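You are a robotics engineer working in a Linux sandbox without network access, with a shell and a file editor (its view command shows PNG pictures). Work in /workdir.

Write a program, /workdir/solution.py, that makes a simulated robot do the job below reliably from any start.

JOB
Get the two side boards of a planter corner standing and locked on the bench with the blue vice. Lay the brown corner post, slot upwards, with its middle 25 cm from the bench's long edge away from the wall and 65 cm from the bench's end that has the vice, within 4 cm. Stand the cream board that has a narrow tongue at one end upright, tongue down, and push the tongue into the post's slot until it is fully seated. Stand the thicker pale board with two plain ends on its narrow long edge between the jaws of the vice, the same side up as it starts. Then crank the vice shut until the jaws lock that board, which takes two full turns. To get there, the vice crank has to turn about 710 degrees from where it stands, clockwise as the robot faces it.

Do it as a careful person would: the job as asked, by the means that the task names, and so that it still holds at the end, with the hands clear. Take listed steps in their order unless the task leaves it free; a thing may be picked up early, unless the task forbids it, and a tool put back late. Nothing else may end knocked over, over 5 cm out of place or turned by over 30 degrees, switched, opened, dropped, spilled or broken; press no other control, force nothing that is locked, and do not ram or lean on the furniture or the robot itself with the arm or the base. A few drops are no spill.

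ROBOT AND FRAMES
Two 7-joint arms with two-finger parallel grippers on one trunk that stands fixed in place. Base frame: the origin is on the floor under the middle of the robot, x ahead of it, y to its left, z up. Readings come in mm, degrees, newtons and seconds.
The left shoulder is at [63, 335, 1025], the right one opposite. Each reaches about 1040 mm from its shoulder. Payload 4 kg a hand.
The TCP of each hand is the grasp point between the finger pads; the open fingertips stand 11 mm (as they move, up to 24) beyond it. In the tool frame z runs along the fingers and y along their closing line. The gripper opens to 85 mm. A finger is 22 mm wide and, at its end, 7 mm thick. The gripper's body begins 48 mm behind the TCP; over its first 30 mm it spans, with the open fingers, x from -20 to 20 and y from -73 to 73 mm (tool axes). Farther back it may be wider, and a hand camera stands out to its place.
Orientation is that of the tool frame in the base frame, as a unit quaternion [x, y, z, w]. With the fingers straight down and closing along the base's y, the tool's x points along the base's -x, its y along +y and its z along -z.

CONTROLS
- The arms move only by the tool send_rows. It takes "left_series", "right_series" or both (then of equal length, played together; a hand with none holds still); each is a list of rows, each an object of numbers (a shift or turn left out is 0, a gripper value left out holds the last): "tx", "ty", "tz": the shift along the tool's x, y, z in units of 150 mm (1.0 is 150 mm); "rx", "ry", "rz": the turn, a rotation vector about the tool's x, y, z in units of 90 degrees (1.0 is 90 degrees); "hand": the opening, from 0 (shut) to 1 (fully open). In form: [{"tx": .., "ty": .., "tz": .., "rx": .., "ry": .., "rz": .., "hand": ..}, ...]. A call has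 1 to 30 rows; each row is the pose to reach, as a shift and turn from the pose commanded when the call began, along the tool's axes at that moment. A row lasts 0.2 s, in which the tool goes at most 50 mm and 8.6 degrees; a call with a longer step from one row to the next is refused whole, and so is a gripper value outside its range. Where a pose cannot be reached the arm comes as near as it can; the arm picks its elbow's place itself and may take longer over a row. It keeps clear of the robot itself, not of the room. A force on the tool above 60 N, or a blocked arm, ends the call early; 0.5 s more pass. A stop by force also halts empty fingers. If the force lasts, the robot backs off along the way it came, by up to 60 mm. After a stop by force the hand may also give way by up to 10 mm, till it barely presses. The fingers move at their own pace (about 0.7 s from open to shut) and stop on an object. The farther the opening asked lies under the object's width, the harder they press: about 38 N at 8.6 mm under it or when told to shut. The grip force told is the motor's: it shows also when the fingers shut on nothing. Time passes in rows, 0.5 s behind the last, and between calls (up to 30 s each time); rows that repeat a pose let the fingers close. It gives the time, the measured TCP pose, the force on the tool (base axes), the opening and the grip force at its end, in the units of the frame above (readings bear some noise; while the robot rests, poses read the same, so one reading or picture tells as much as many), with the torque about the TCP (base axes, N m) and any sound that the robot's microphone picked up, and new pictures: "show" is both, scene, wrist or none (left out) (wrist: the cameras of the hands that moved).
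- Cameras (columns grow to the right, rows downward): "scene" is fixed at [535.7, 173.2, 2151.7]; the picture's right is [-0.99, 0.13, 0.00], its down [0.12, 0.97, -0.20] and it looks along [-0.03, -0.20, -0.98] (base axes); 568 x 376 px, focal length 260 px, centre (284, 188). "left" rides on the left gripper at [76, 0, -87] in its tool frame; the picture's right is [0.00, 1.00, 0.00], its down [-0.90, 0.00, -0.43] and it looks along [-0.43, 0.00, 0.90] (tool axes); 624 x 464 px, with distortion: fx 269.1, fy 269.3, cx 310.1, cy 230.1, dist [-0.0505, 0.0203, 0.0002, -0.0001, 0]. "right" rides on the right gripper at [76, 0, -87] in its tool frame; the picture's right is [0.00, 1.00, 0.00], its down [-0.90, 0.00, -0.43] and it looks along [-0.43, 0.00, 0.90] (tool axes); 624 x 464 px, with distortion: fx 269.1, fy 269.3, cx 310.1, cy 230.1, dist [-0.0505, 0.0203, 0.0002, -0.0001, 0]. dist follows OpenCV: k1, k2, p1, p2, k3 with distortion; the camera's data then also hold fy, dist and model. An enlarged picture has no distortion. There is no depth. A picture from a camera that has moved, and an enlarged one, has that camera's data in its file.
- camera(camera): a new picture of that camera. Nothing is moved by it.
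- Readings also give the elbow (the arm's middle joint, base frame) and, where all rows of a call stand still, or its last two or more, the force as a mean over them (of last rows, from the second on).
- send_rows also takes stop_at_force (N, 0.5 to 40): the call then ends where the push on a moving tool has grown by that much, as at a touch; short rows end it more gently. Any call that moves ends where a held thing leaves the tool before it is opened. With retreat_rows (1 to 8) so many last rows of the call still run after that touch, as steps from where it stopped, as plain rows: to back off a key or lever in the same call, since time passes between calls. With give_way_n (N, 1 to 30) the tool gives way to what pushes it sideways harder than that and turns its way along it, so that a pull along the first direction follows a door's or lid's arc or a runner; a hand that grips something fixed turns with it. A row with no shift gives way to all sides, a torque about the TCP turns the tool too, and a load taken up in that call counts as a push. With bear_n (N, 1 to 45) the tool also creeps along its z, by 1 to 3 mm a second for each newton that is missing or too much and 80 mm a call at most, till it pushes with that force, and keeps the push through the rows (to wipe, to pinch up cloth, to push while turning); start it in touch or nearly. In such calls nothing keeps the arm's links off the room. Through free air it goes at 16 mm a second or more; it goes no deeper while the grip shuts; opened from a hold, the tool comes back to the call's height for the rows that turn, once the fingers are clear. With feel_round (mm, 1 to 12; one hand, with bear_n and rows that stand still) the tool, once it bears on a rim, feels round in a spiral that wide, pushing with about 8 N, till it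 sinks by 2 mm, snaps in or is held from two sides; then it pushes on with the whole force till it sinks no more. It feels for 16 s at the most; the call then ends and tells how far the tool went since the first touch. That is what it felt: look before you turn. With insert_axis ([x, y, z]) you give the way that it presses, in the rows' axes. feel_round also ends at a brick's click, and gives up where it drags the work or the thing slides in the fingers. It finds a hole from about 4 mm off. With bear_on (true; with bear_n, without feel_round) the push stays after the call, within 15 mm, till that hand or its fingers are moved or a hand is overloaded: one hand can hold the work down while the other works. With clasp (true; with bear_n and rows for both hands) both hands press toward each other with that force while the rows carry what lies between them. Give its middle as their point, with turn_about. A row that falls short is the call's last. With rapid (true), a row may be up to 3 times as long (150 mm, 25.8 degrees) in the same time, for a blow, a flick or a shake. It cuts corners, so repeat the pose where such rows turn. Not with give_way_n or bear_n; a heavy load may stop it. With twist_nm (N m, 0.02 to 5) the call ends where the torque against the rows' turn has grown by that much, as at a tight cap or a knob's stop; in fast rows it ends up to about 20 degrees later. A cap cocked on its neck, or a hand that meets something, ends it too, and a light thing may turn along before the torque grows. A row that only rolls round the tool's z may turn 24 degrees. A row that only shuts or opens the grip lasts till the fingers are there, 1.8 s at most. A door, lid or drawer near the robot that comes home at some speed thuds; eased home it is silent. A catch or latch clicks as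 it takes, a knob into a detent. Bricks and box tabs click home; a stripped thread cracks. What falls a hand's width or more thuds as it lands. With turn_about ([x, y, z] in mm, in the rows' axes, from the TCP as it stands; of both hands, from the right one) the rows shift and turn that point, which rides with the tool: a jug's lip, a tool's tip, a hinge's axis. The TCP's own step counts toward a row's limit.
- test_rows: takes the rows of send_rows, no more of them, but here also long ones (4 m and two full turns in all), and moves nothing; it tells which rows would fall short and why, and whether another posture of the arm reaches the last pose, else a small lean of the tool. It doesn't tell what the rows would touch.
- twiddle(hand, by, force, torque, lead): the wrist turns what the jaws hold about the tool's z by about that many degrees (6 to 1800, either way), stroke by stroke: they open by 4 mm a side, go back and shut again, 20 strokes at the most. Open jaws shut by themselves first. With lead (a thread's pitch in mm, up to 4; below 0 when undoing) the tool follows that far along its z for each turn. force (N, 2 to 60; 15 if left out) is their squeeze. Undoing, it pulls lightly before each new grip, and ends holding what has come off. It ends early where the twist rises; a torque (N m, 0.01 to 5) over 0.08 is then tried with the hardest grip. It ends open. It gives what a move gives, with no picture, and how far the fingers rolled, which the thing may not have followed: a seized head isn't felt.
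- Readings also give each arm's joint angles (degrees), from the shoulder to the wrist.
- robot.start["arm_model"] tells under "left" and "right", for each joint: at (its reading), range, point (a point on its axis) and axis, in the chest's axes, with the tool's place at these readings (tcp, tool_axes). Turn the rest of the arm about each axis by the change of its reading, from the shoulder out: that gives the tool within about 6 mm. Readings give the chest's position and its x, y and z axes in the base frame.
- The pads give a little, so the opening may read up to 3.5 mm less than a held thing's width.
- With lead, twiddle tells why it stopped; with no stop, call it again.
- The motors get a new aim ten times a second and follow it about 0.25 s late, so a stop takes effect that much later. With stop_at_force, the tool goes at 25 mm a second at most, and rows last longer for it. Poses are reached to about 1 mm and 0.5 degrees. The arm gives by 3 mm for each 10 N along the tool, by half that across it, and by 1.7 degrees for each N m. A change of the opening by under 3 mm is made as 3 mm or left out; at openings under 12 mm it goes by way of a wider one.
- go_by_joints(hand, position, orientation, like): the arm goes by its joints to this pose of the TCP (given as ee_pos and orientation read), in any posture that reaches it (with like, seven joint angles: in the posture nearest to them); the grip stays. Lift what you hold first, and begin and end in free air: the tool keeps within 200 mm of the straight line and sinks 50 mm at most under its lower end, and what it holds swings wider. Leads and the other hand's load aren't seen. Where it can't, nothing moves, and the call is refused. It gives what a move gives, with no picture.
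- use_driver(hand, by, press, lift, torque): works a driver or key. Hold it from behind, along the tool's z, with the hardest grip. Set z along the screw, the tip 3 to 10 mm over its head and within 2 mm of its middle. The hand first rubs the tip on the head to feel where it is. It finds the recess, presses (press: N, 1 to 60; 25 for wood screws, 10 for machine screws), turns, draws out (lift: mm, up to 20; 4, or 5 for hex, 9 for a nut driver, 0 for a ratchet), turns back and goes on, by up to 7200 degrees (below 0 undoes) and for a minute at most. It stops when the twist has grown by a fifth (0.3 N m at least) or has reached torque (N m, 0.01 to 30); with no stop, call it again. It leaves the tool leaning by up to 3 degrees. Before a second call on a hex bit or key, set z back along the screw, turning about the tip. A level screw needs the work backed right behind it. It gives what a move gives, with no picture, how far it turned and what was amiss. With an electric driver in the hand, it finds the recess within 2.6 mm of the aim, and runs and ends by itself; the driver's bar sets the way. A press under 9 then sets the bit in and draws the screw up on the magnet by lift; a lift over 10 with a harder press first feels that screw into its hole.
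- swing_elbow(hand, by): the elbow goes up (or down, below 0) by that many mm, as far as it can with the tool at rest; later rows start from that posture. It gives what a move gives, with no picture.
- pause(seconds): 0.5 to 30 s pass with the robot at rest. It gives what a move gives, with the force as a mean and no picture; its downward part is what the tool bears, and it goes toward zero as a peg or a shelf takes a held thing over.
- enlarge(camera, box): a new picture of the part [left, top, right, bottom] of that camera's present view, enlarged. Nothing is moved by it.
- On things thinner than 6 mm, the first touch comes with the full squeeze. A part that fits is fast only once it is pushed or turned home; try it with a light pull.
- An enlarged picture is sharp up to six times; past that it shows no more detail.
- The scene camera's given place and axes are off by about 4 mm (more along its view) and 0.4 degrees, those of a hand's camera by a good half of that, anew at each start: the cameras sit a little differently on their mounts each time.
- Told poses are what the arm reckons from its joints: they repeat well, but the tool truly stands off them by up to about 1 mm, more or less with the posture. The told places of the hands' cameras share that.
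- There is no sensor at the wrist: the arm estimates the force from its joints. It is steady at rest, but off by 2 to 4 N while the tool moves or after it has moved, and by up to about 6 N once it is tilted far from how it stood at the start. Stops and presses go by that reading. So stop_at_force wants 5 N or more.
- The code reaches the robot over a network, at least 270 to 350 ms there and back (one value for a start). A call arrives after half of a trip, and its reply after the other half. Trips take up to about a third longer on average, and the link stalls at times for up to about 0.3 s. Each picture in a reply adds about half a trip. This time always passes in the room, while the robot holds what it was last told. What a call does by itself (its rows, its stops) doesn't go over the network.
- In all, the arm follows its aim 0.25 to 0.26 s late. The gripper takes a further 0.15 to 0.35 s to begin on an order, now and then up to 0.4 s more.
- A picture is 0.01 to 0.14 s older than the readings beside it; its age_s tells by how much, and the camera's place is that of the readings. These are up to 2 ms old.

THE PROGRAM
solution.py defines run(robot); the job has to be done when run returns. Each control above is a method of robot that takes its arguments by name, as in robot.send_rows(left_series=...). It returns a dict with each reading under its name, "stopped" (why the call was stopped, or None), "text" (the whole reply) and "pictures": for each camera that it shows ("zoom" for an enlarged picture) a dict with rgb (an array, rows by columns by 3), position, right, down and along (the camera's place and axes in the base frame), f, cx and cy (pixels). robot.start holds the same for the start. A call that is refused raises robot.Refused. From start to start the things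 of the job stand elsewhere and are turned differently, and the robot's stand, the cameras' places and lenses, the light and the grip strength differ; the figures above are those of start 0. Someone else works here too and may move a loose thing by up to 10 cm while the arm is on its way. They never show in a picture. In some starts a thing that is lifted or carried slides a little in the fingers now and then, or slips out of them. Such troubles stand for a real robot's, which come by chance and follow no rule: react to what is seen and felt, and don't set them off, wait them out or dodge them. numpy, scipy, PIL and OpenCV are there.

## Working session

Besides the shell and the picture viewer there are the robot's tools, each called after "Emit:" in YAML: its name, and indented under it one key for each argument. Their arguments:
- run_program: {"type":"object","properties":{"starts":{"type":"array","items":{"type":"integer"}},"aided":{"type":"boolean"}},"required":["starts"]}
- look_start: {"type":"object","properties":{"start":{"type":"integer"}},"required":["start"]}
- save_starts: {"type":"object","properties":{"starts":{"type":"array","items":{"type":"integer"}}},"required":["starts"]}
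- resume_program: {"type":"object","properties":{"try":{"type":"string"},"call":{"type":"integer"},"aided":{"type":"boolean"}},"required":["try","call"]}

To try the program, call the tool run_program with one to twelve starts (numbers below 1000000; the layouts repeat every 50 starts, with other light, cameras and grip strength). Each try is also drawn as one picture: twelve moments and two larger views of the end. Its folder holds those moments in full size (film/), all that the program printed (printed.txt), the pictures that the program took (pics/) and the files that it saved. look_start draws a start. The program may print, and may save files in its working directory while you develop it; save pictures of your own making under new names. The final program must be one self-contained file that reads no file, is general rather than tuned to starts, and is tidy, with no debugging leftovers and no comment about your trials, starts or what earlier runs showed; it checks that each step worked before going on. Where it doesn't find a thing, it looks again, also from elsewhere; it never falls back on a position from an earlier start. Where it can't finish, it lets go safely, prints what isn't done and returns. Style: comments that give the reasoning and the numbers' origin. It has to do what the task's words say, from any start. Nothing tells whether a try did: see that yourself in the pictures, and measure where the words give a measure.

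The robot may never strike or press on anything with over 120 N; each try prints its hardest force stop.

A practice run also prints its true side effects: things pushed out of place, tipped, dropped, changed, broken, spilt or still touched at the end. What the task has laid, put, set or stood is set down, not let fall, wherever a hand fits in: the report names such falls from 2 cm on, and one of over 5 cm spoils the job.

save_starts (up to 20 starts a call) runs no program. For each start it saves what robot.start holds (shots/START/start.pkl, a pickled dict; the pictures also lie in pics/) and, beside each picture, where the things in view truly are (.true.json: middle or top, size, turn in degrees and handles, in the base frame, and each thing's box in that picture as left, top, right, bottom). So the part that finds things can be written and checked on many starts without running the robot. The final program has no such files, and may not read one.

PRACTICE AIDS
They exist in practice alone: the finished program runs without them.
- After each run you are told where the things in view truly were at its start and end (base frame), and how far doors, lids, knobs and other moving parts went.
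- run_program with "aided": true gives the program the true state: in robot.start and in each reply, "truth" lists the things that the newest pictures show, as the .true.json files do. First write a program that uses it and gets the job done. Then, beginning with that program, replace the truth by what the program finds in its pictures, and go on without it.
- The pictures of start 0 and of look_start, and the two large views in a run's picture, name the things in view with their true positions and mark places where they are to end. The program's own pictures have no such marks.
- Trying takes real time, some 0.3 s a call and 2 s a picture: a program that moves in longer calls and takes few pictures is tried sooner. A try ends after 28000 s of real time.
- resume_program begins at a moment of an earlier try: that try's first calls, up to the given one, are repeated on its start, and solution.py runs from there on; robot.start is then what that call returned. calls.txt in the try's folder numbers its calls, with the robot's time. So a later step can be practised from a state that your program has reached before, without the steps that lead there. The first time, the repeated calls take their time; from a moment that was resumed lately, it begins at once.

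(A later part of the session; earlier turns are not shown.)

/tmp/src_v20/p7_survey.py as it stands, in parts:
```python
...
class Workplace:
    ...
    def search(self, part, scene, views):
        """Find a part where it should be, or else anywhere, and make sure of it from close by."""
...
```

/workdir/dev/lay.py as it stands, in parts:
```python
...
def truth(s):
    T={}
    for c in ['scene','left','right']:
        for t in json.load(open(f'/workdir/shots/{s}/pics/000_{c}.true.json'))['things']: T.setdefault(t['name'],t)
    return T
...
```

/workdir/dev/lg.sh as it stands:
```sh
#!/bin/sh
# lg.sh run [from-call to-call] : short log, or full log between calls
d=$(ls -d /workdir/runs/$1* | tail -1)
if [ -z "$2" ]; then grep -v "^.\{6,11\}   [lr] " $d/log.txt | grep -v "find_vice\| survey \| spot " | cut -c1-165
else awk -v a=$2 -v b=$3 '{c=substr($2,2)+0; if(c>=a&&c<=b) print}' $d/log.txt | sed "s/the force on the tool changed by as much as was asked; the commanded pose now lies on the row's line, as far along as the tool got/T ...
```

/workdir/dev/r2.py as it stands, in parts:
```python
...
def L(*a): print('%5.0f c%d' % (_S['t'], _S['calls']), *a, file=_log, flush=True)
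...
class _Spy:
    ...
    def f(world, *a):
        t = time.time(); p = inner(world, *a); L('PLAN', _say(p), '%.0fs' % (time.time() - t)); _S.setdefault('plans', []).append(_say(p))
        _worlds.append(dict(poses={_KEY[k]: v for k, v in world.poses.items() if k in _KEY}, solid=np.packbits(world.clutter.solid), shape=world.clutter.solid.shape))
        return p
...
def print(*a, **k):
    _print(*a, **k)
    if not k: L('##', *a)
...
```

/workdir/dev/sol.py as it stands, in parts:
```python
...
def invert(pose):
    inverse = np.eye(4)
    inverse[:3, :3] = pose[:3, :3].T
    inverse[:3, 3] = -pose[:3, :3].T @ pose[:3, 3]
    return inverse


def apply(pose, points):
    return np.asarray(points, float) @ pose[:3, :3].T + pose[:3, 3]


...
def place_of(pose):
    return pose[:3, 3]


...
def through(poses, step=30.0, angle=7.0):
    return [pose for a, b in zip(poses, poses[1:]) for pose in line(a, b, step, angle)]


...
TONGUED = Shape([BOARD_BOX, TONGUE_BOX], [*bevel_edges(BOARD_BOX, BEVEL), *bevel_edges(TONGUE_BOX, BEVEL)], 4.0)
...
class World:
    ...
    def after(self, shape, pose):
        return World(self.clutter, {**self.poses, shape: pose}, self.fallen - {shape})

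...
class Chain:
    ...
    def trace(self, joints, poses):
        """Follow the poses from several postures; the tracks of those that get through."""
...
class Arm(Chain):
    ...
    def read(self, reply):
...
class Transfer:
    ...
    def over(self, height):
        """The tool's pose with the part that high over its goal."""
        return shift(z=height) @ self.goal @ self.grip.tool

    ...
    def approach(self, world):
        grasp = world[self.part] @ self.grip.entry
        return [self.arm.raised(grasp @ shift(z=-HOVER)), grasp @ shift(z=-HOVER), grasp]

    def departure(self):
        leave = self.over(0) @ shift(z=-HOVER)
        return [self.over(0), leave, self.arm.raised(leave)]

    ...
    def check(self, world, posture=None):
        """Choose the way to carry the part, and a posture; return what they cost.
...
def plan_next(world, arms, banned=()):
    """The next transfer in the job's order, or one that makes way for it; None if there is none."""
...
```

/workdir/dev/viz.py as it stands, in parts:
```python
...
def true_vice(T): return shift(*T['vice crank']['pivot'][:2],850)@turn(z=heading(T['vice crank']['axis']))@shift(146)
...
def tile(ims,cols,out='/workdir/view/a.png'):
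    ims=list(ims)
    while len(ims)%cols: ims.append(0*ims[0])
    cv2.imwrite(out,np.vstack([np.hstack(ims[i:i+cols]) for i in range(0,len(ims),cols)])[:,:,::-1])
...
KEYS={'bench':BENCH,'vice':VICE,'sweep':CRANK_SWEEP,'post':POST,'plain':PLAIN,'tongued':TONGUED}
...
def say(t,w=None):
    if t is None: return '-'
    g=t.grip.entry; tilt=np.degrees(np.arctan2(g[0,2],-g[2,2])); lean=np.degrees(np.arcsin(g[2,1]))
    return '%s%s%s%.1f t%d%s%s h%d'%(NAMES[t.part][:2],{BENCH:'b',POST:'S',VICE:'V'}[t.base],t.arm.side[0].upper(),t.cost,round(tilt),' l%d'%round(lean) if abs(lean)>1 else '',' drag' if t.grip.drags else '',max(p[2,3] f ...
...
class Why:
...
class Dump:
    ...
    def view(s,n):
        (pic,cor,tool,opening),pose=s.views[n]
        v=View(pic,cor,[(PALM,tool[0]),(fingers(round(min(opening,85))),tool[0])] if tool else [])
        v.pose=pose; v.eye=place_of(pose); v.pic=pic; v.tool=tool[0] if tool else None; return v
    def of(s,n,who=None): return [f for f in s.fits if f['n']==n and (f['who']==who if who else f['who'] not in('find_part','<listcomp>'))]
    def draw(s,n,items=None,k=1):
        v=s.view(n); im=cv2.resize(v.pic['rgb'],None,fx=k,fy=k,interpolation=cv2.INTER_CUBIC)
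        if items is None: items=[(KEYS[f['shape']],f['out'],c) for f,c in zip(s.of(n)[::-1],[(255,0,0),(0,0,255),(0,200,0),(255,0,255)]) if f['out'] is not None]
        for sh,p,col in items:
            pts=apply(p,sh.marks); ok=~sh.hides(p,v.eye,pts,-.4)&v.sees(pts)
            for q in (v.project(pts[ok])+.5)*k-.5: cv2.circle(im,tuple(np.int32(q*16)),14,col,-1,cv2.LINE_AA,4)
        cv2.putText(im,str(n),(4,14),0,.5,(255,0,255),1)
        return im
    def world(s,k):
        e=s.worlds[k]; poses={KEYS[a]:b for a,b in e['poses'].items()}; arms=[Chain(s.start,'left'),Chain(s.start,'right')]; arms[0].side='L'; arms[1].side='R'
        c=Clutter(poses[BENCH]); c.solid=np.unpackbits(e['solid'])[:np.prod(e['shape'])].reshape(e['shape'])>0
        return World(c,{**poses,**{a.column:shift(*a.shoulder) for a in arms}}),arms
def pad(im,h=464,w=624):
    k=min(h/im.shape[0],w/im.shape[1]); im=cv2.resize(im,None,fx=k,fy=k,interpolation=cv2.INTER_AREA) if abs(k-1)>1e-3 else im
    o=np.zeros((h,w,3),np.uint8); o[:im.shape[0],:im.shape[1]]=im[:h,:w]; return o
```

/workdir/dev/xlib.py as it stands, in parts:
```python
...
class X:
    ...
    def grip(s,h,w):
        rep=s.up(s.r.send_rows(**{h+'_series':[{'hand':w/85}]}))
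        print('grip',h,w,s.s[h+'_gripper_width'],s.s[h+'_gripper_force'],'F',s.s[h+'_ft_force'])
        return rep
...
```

```bash
cd /workdir/dev; sh lg.sh 025_start32 128 139 | cut -c1-260; sh lg.sh 025_start23 132 140 | cut -c1-200; cat > t24.py <<'E'
from viz import *
for run,k,n in (('025_start31',4,39),):
    D=Dump(run); w,arms=D.world(k)
    p=plan_next(w,arms); print(run,say(p),p.posture)
    first=p; ban=[(p.arm,w[p.part]@p.grip.entry,p.over(0))]
    if 't35' in say(p): p=plan_next(w,arms,ban); print(say(p))
    tool=D.view(n).tool
    arm=p.arm
    ap=p.approach(w)
    print(place_of(ap[0]),place_of(ap[1]),place_of(tool))
    tr=arm.trace(p.posture[None],through(ap[:2],50,15)); j=tr[0,-1]; print(j)
    tr=arm.trace(p.posture[None],through(ap+p.carry+p.departure(),50,15))
    print(tr[0,::3] if len(tr) else 'none')
    w2=w.after(TONGUED,D.of(n,'track')[0]['out'])
    with Why(): print(p.check(w2,j))
    with Why(): print(p.check(w,j))
ims=[]
for run,n in (('025_start23',13),('025_start27',13),('025_start29',8),('025_start23',37)):
    D=Dump(run); f=D.of(n,'track')[0]; ims.append(pad(D.draw(n,[(KEYS[f['shape']],f['out'],(255,0,0))])))
tile(ims,2)
E
python3 t24.py
```

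```text
  359 c129   l 2   [ 331.4 -230.7 1067.7] F [-1.3  0.6  1. ] w 85.3 0.0  
  362 c130   l 13 feel  [ 358.2 -230.7 1009.6] F [-1.4 -0.4  1.3] w 85.3 0.1  
  364 c131   l 1  {'hand': 0.0} [ 357.9 -231.3 1009.8] F [-1.9 -1.5  1.8] w 23.5 32.0 HELD doo [-172    2  163] z935 t0 
  368 c132   l 12   [ 358.1 -313.1  927.9] F [ 1.6 -0.8  6.6] w 23.1 31.2 HELD doo [-206   84   90] z935 t0 
  371 c133   l 12   [ 356.8 -219.7  818.4] F [  2.7  -4.9 -15.7] w 23.1 21.8 HELD doo [-254   -8  -13] z935 t0 
  374 c134   l 12   [ 357.1 -152.3  926. ] F [  2.2 -17.5  -6.3] w 23.1 21.8 HELD doo [-208  -78   88] z935 t0 
  377 c135   l 12   [ 355.7 -227.   984.6] F [ -3.8   6.2 -13.5] w 24.8 20.9 HELD doo [-189   -5  140] z935 t0 
  381 c136   l 12   [ 358.3 -310.4  928.2] F [-2.9  8.   4.7] w 23.5 20.8 HELD doo [-212   80   91] z935 t0 
  383 c137   l 12   [ 356.  -303.3  861.1] F [ 0.2 -1.4  0.4] w 24.1 21.0 HELD doo [-243   76   29] z935 t0 stopped in row 7 (left hand): the held thing left the tool; the commanded pose is now the me
  383 c137 ## Trying again: the hand lost the crank after 488 degrees.
  385 c138   l 1  {'hand': 0.7058823529411765} [ 356.4 -302.3  860.7] F [-1.7 -0.6  1.1] w 59.8 0.0  
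  387 c139   l 5   [ 328.3 -301.5  919.3] F [ 0.8  0.6 -0.3] w 59.8 0.1  
  447 c132 fit 37 track tongued sup 0.87 ends nan by [-0.1 -0.   0. ] [-0.  -0.  -0.1] err [-2.3  3.9 -0.6] yaw -0.3 tilt 0/2.1
  451 c133   l 1  {'hand': 0.0} [584.9 624.6 876.6] F [-1.6  0.6 -0.3] w 56.0 31.7 HELD ten [50  0 11] z865 t0 
  452 c134   l 3   [585.2 625.4 907. ] F [ 0.5  0.7 -2. ] w 56.0 31.0 HELD ten [50  1 12] z895 t0 
  454 c135   l 7   [522.6 641.7 905.7] F [-1.2  0.7 -0.1] w 56.0 31.7 HELD ten [50  0 12] z894 t1 
  457 c136   l 12 feel  [522.9 641.8 876.2] F [ 0.7  0.4 -1. ] w 56.0 31.0 HELD ten [50  1 11] z865 t0 stopped in row 9 (left hand): TOUCH
  459 c137   l 1  {'hand': 0.8705882352941177} [522.8 641.6 876.2] F [-0.1  1.3  0.4] w 74.4 0.0  
  461 c138   l 8   [523.1 641.3 986.7] F [-0.5  0.1  0.1] w 74.4 0.1  
  463 c139   l 1  {'hand': 1.0} [523.2 641.4 986.4] F [-0.6  0.1  0.1] w 85.1 0.0  
  463 c140 fit 38 track tongued sup 0.74 ends 0.68 by [-0.8  0.9  0. ] [ 0.   0.  -0.4] err [-0.1  2.   0. ] yaw 0.2 tilt 0/0.0
025_start31 toSL1.9 t35 h142 [-20.8  15.1 -22.3  63.5   8.   77.6   8.8]
tobL0.4 t0 h0
[ 638.9  367.7 1220. ] [673.1 369.9 985.9] [612.5 378.9 984.5]
[-4.5 45.7 -1.5 48.7  1.1 85.6 11.7]
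[[-5.2 24.1 -2.3 55.9  1.1 80.  11.6]
 [-4.7 39.3 -1.8 52.5  1.1 83.2 11.6]
 [-4.6 47.9 -1.6 57.9  1.2 74.2 11.5]
 [-6.7 48.4 -1.6 58.   1.3 73.6 13.6]
 [-8.8 50.4 -1.6 59.8  1.3 69.8 15.6]
 [-8.6 46.5 -1.5 47.   1.1 86.5 15.8]
 [-9.2 28.9 -2.2 55.4  1.1 80.8 15.7]]
0.020169856063125855
{'best_posture ok': 1, 'check ok': 1}
0.020175740558279896
{'best_posture ok': 1, 'check ok': 1}
```

View /workdir/view/a.png

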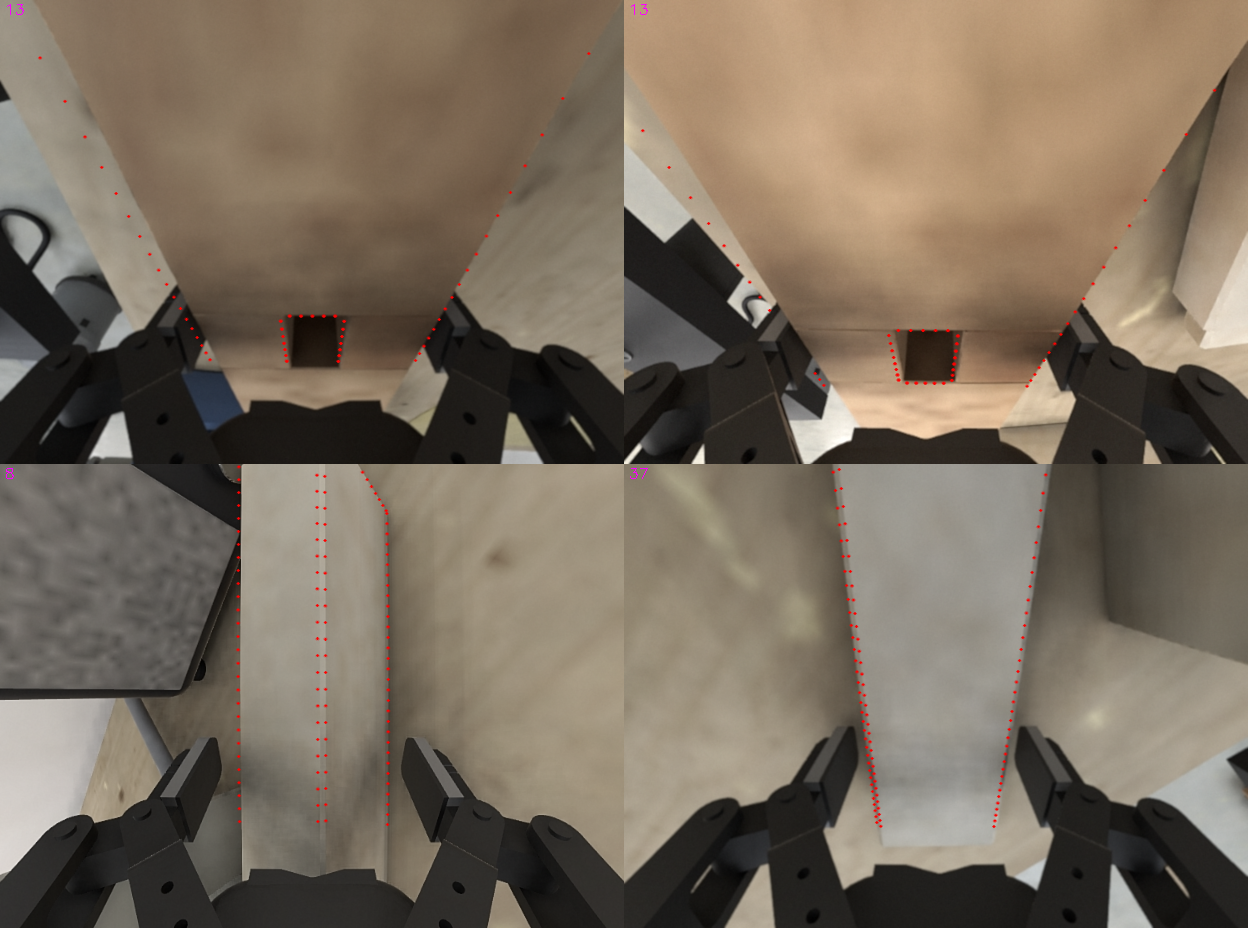

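```bash
cd /workdir/dev; cat > cr.py <<'E'
import re,glob,sys
from viz import *
for d in sorted(sum((glob.glob('/workdir/runs/'+a+'*') for a in sys.argv[1:]),[])):
    s=int(d.split('start')[1]); V=true_vice(truth(s%50)); L=open(d+'/log.txt').read().split('PLAN crank')[-1].split("'hand': 0.0")[1].split("'hand': 1.0")[0].split('\n')
    R=[]
    for l in L[:-1]:
        m=re.search(r'\[([^\]]*)\] F \[([^\]]*)\]',l)
        if m:
            x,y,z=apply(invert(V),np.array(m[1].split(),float)); R.append((np.hypot(y,z-75)-85,x,np.linalg.norm(np.array(m[2].split(),float))))
    R=np.array(R); print(d[-7:],'%.1f..%.1f x%.0f..%.0f F%.0f'%(R[:,0].min(),R[:,0].max(),R[:,1].min(),R[:,1].max(),R[:,2].max()),end=' | ')
E
python3 cr.py 022 023 024 025
```

```text
start10 -2.1..5.0 x-229..-227 F31 | start11 -0.9..8.5 x-230..-227 F30 | start12 -1.2..6.3 x-228..-226 F30 | _start2 -1.6..5.2 x-233..-229 F31 | _start8 -5.5..6.7 x-228..-227 F35 | _start9 -2.7..7.9 x-229..-228 F35 | start13 -2.7..8.2 x-228..-227 F30 | start14 -5.1..9.7 x-227..-226 F31 | start15 -0.9..8.0 x-232..-230 F29 | start16 -1.8..7.0 x-229..-227 F30 | start17 -1.3..6.8 x-226..-223 F32 | start18 -2.8..8.4 x-228..-227 F30 | start19 -0.7..7.4 x-230..-227 F29 | start20 -2.8..17.1 x-229..-227 F34 | start21 -3.0..8.6 x-228..-228 F33 | start22 -1.4..4.5 x-227..-224 F32 | start24 -2.3..8.3 x-228..-227 F35 | start30 -2.9..8.6 x-227..-227 F31 | start38 -21.5..22.0 x-231..-228 F34 | start23 -2.5..11.5 x-228..-226 F30 | start25 -2.7..7.5 x-226..-225 F34 | start26 -2.6..10.6 x-229..-228 F33 | start27 -0.8..9.3 x-228..-226 F32 | start28 -2.4..7.6 x-230..-228 F31 | start29 -1.7..7.5 x-227..-225 F32 | start31 -1.3..8.2 x-228..-226 F30 | start32 -1.9..5.3 x-230..-228 F32 | 
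```

```bash
cd /workdir; ls; ls src dev; wc -l src/*; cat dev/build.sh dev/mk.sh dev/ed.py
```

```text
dev
pics
runs
shots
solution.py
src
start0
view
dev:
build.sh
c1.py
camchk.py
cr.py
e1.py
e2.py
e3.py
e4.py
e5.py
e6.py
e7.py
e8.py
e9.py
ed.py
f1.py
f2.py
f3.py
k1.py
lay.py
lg.sh
m1.py
m2.py
m3.py
mk.sh
ortho.py
ov.py
par.sh
r1.py
r2.py
sheet.py
show.py
slides.py
sol.py
st.py
t1.py
t10.py
t11.py
t12.py
t13.py
t14.py
t15.py
t15b.py
t16.py
t17.py
t18.py
t19.py
t2.py
t20.py
t21.py
t22.py
t23.py
t24.py
t25.py
t26.py
t27.py
t28.py
t3.py
t4.py
t5.py
t6.py
t7.py
t8.py
t9.py
t_vice.py
viz.py
x1.py
xlib.py

src:
p0_head.py
p1_geom.py
p2_things.py
p3_vision.py
p4_world.py
p5_arm.py
p6_plan.py
p7_survey.py
p8_job.py
   15 src/p0_head.py
  167 src/p1_geom.py
   84 src/p2_things.py
  383 src/p3_vision.py
  117 src/p4_world.py
  256 src/p5_arm.py
  514 src/p6_plan.py
  170 src/p7_survey.py
  274 src/p8_job.py
 1980 total
#!/bin/sh
cd /workdir/src; cat p*.py > ../dev/sol.py
#!/bin/sh
# development build: program + hooks
cd /workdir; sh dev/build.sh; cat dev/sol.py dev/r2.py > solution.py; python3 -m py_compile solution.py; rm -rf __pycache__
def edit(p, *pairs):
    s=open('/workdir/src/'+p).read()
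    for a,b in pairs:
        assert s.count(a)==1,(p,a[:60],s.count(a)); s=s.replace(a,b)
    open('/workdir/src/'+p,'w').write(s)
def between(p,a,b):
    s=open('/workdir/src/'+p).read(); i=s.index(a); return s[i:s.index(b,i) if b else None]
```

```bash
cd /workdir; cat src/p8*.py
```

```text
# ---------------------------------------------------------------------------- the job

ROUNDS = 24         # the job takes four to seven steps, and a fall may add three
NEAR = 65.0         # from here the open fingers are just clear of a part, and take a last look
SHUT_TURN = 710.0   # of the crank, as the job says
LOCKED = 27.0       # N along the handle's way; turning it freely takes half of that at most


class Job(Workplace):

    def __init__(self, robot):
        super().__init__(robot)
        self.turned = 0.0
        self.locked = False

    def follow(self, part, view, distance, angle):
        if not self.track(part, view, distance, angle):
            raise Trouble(f"the {NAMES[part]} is not where it was")

    def take(self, plan):
        """Come down to the part in three stages, with a look after each, and shut the fingers."""
        arm, part, grip = plan.arm, plan.part, plan.grip

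        def short_of_grasp(*distances):
            return [self.world[part] @ grip.entry @ shift(z=-distance) for distance in distances]

        self.send_out(arm, plan.approach(self.world)[0], plan.posture)
        if arm.feel(*short_of_grasp(HOVER)):
            raise Trouble(f"the hand met something on its way to the {NAMES[part]}")
        self.follow(part, arm.look(), 12, 5)
        if (plan.check(self.world, arm.joints) == np.inf
                or not arm.can_follow([*short_of_grasp(0), *plan.carry[:-1:3], plan.carry[-1], plan.over(0)])):
            raise Trouble(f"the {arm.side} arm can't make that way with the {NAMES[part]}")
        arm.set_fingers(grip.opening)
        if arm.feel(*short_of_grasp(HOVER, NEAR)):
            raise Trouble(f"the hand met something over the {NAMES[part]}")
        self.follow(part, arm.look(), 4, 2)
        if arm.feel(*short_of_grasp(NEAR, 0)):
            raise Trouble(f"the fingers did not get round the {NAMES[part]}")
        self.follow(part, arm.look(), 4, 2)
        arm.set_fingers(0)
        if grip.drawn is not grip.entry:
            arm.send(line(arm.ordered, self.world[part] @ grip.drawn, 6.0), arm.ordered)
        if not self.holds(plan):
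            raise Trouble(f"the fingers shut to {arm.opening:.0f} mm on the {NAMES[part]}")
        if plan.base is POST:
            # While the part still lies level on the bench, one look tells the hold exactly.
            fit = fit_edges(arm.look(), part, self.world[part], level(5, 2), self.world.around(part))
            plan.grip = replace(grip, tool=invert(fit.pose) @ arm.pose)
            self.world.poses[part] = fit.pose

    @staticmethod
    def holds(plan):
        """The pads give by up to 3.5 mm."""
        return abs(plan.arm.opening - np.abs(plan.grip.tool[:3, 1]).round() @ plan.part.size) < 5

    def see_held(self, plan):
        """A part can slide and tip between the pads: look how it sits now, and return the view."""
        arm, part = plan.arm, plan.part
        view = arm.look()
        pivot = shift(*place_of(arm.pose) - place_of(plan.held())) @ plan.held()
        spans = (15, 0, 15, 0, 12, 0) if abs(plan.grip.tool[1, 1]) > 0.5 else (15, 15, 0, 0, 0, 12)
        fit = fit_edges(view, part, plan.held(), spans, self.world.around(part), pivot)
        if not self.holds(plan) or fit.support < 0.5:
            raise Trouble(f"the {NAMES[part]} does not sit in the hand as it should")
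        plan.grip = replace(plan.grip, tool=invert(fit.pose) @ arm.pose)
        return view

    def see_slot(self, plan, view):
        """Measure the slot in the same picture as the tongue, so that the camera's errors cancel."""
        before = self.world[POST]
        others = [*self.world.around(TONGUED, POST), (TONGUED, plan.held())]
        fit = fit_edges(view, SLOT, before, level(8, 3), others)
        if fit.support < 0.6:
            raise Trouble("the slot is not to be seen under the tongue")
        self.world.poses[POST] = fit.pose
        plan.goal = fit.pose @ invert(before) @ plan.goal

    @staticmethod
    def set_down(plan):
        """Lower the part until it bears. One that has slid or tipped in the fingers bears early."""
        if not plan.arm.feel(plan.over(-30)) or (plan.base is VICE and plan.height() > 22):
            raise Trouble(f"the {NAMES[plan.part]} does not go down into its place")

    def seat(self, plan):
        """Line the tongue up just over the slot and push it home. If it lands on the rim, try beside."""
        arm, rim = plan.arm, TONGUE_LENGTH + 8
        self.see_held(plan)
        arm.move(plan.over(plan.height()), plan.over(HEADROOM[POST]))
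        for beside in ((0, 0), (0, BEVEL), (0, -BEVEL), (BEVEL, 0), (-BEVEL, 0)):
            for _ in range(3):
                arm.feel(plan.over(rim))
                self.see_slot(plan, self.see_held(plan))
                if apart(arm.pose, plan.over(plan.height()))[0] < 1.5:
                    break
            seated = plan.goal @ shift(0, *beside) @ plan.grip.tool
            way = [shift(z=rim - 3) @ seated, shift(z=-25) @ seated]
            # The tongue may catch on its bevel or rub, so push until that gains no more. The
            # board would slide through the fingers at about 0.7 of their squeeze.
            for _ in range(5):
                before = plan.height()
                arm.feel(*way, force=max(10, arm.squeeze / 2), step=3.0)
                if before - plan.height() < 1 or plan.height() < -2:
                    break
                way = way[-1:]
            if not self.holds(plan):
                break
            if plan.height() < 2.5:
                return
            arm.move(shift(z=rim - plan.height()) @ arm.pose, step=8)
        raise Trouble("the tongue does not go down into the slot")

    def let_go(self, plan):
        """Open the fingers no wider than there is room for, and draw them off."""
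        arm = plan.arm
        self.world = self.world.after(plan.part, plan.goal)
        arm.relax()
        arm.set_fingers(plan.part.size[1] + 6 if plan.base is VICE else plan.grip.opening)
        arm.move(arm.pose @ shift(z=-HOVER), step=15)
        arm.set_fingers(OPEN)

    def transfer(self, plan):
        arm, part = plan.arm, plan.part
        self.take(plan)
        try:
            arm.move(plan.carry[0], step=15)
            arm.move(*plan.carry[1:], step=15 if plan.grip.drags else 45)
            if plan.base is POST:
                self.seat(plan)
            elif not plan.grip.drags:
                self.set_down(plan)
        except Trouble:
            if self.holds(plan):
                self.put_back(plan)
            self.world.poses[part] = plan.held()
            self.world.fallen.add(part)
            raise
        self.let_go(plan)
        self.follow(part, arm.look(), 25, 10)

    @staticmethod
    def put_back(plan):
        """Carry the part back the way it came if that can be done, and lower it until it bears."""
        arm = plan.arm
        if plan.grip.drawn is plan.grip.entry:
            nearest = np.argmin([apart(arm.pose, pose)[0] for pose in plan.carry])
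            arm.go(*plan.carry[nearest::-1])
        if Job.holds(plan):
            arm.feel(shift(z=BENCH_Z - arm.pose[2, 3]) @ arm.pose)

    def back_off(self, arm):
        """After a failed step: open, leave along the fingers, and rise."""
        if arm.pose[2, 3] < TRAVEL_Z - 10:
            arm.relax()
            if arm.squeeze > 10:
                arm.set_fingers(max(arm.opening + 15, 60))
            arm.go(arm.in_reach(arm.pose @ shift(z=-NEAR)), step=15)
            arm.rise()
        arm.set_fingers(OPEN)

    def crank_angle(self, plan, expected):
        """The crank's angle by the hand that holds it, counting the turns as expected."""
        _, y, z = place_of(invert(self.world[VICE]) @ plan.arm.pose @ invert(plan.tool))
        return expected + wrap(np.degrees(np.arctan2(-y, z - CRANK_Z)) - expected)

    def take_handle(self, plan):
        arm, world = plan.arm, self.world
        hover = plan.at(world, self.crank) @ shift(z=-HOVER)
        self.send_out(arm, arm.raised(hover), plan.posture)
        arm.move(hover)
        angle = find_crank([arm.look()], world[VICE])
        if angle is None or abs(wrap(angle - self.crank)) > 20:
            raise Trouble("the crank's handle is not to be seen under the hand")
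        self.crank += wrap(angle - self.crank)
        grasp = plan.at(world, self.crank)
        circle = [plan.at(world, self.crank + more) for more in range(0, 361, 45)]
        if not arm.can_follow(circle):
            raise Trouble(f"the {arm.side} arm can't go round with the crank")
        arm.move(grasp @ shift(z=-NEAR))
        if arm.feel(grasp):
            raise Trouble("the fingers did not get round the crank's handle")
        idle = arm.force
        arm.set_fingers(0)
        if abs(arm.opening - HANDLE_WIDTH) > 5:
            raise Trouble(f"the fingers shut to {arm.opening:.0f} mm on the crank's handle")
        return idle

    def shut_vice(self, plan):
        """Lead the handle round: briskly at first, then in small steps until it goes hard."""
        arm, world = plan.arm, self.world
        idle = self.take_handle(plan)
        led = self.crank = self.crank_angle(plan, self.crank)

        def lead_on(by):
            angles = np.linspace(led, led + by, int(abs(by) // 8) + 2)[1:]
            arm.send([plan.at(world, angle) for angle in angles], plan.at(world, led))
            now = self.crank_angle(plan, led + by)
            self.turned, self.crank = self.turned + now - self.crank, now
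            if arm.stopped or abs(arm.opening - HANDLE_WIDTH) > 5:
                raise Trouble(f"the hand lost the crank after {self.turned:.0f} degrees")
            onward = place_of(plan.at(world, now + 1)) - place_of(plan.at(world, now - 1))
            return led + by, (idle - arm.force) @ onward / np.linalg.norm(onward)

        # The force grows by 3 N a degree once the jaws meet the board.
        hard = False
        while not hard and self.turned < SHUT_TURN + 40:
            before = self.turned
            led, resistance = lead_on(np.clip(SHUT_TURN - 12 - self.turned, 3, 90))
            hard = resistance > LOCKED or (resistance > 20 and self.turned - before < 0.5)
        self.locked = hard and self.turned > SHUT_TURN - 25
        arm.relax()
        arm.set_fingers(OPEN)
        arm.move(arm.pose @ shift(z=-HOVER), step=20)
        if not self.locked:
            raise Trouble(f"the vice has not locked after {self.turned:.0f} degrees")

    def undone(self):
        steps = {POST: "lay the post", TONGUED: "seat the tongued board", PLAIN: "stand the plain board in the vice"}
        undone = [step for part, step in steps.items() if not (self.world and in_place(self.world, part))]
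        return undone if self.locked else [*undone, "lock the vice"]

    def move_a_part(self, banned):
        """Do the next transfer; return the things whose places are in doubt after it."""
        plan = plan_next(self.world, self.arms, banned) or (banned and plan_next(self.world, self.arms))
        if not plan:
            raise Trouble(f"no way is left to {self.undone()[0]}")
        attempt = (plan.arm, self.world[plan.part] @ plan.grip.entry, plan.over(0))
        try:
            self.transfer(plan)
            return []
        except Trouble as trouble:
            print(f"Trying again: {trouble}.")
            banned.append(attempt)
            self.back_off(plan.arm)
            return [plan.part, plan.base]

    def turn_the_crank(self, banned):
        plan = plan_cranking(self.world, self.arms, self.crank, self.crank + SHUT_TURN - self.turned, banned)
        if not plan:
            raise Trouble("no way is left to hold the crank")
        try:
            self.shut_vice(plan)
        except Trouble as trouble:
            print(f"Trying again: {trouble}.")
            banned.append(plan)
            self.back_off(plan.arm)

    def work(self):
        """Look, plan one step and do it, until nothing is left. A way that fails yields to others."""
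        self.survey()
        banned_transfers, banned_holds = [], []
        for _ in range(ROUNDS):
            if not self.undone():
                return
            if self.undone() == ["lock the vice"]:
                self.turn_the_crank(banned_holds)
                self.review([])
            else:
                self.review(self.move_a_part(banned_transfers))


def run(robot):
    job = Job(robot)
    try:
        job.work()
    except (Trouble, robot.Refused) as trouble:
        print(f"Giving up: {trouble}.")
        for arm in job.arms:
            with contextlib.suppress(Trouble, robot.Refused):
                job.back_off(arm)
    undone = job.undone()
    print(f"Not done: {', '.join(undone)}." if undone else "The job is done.")
```

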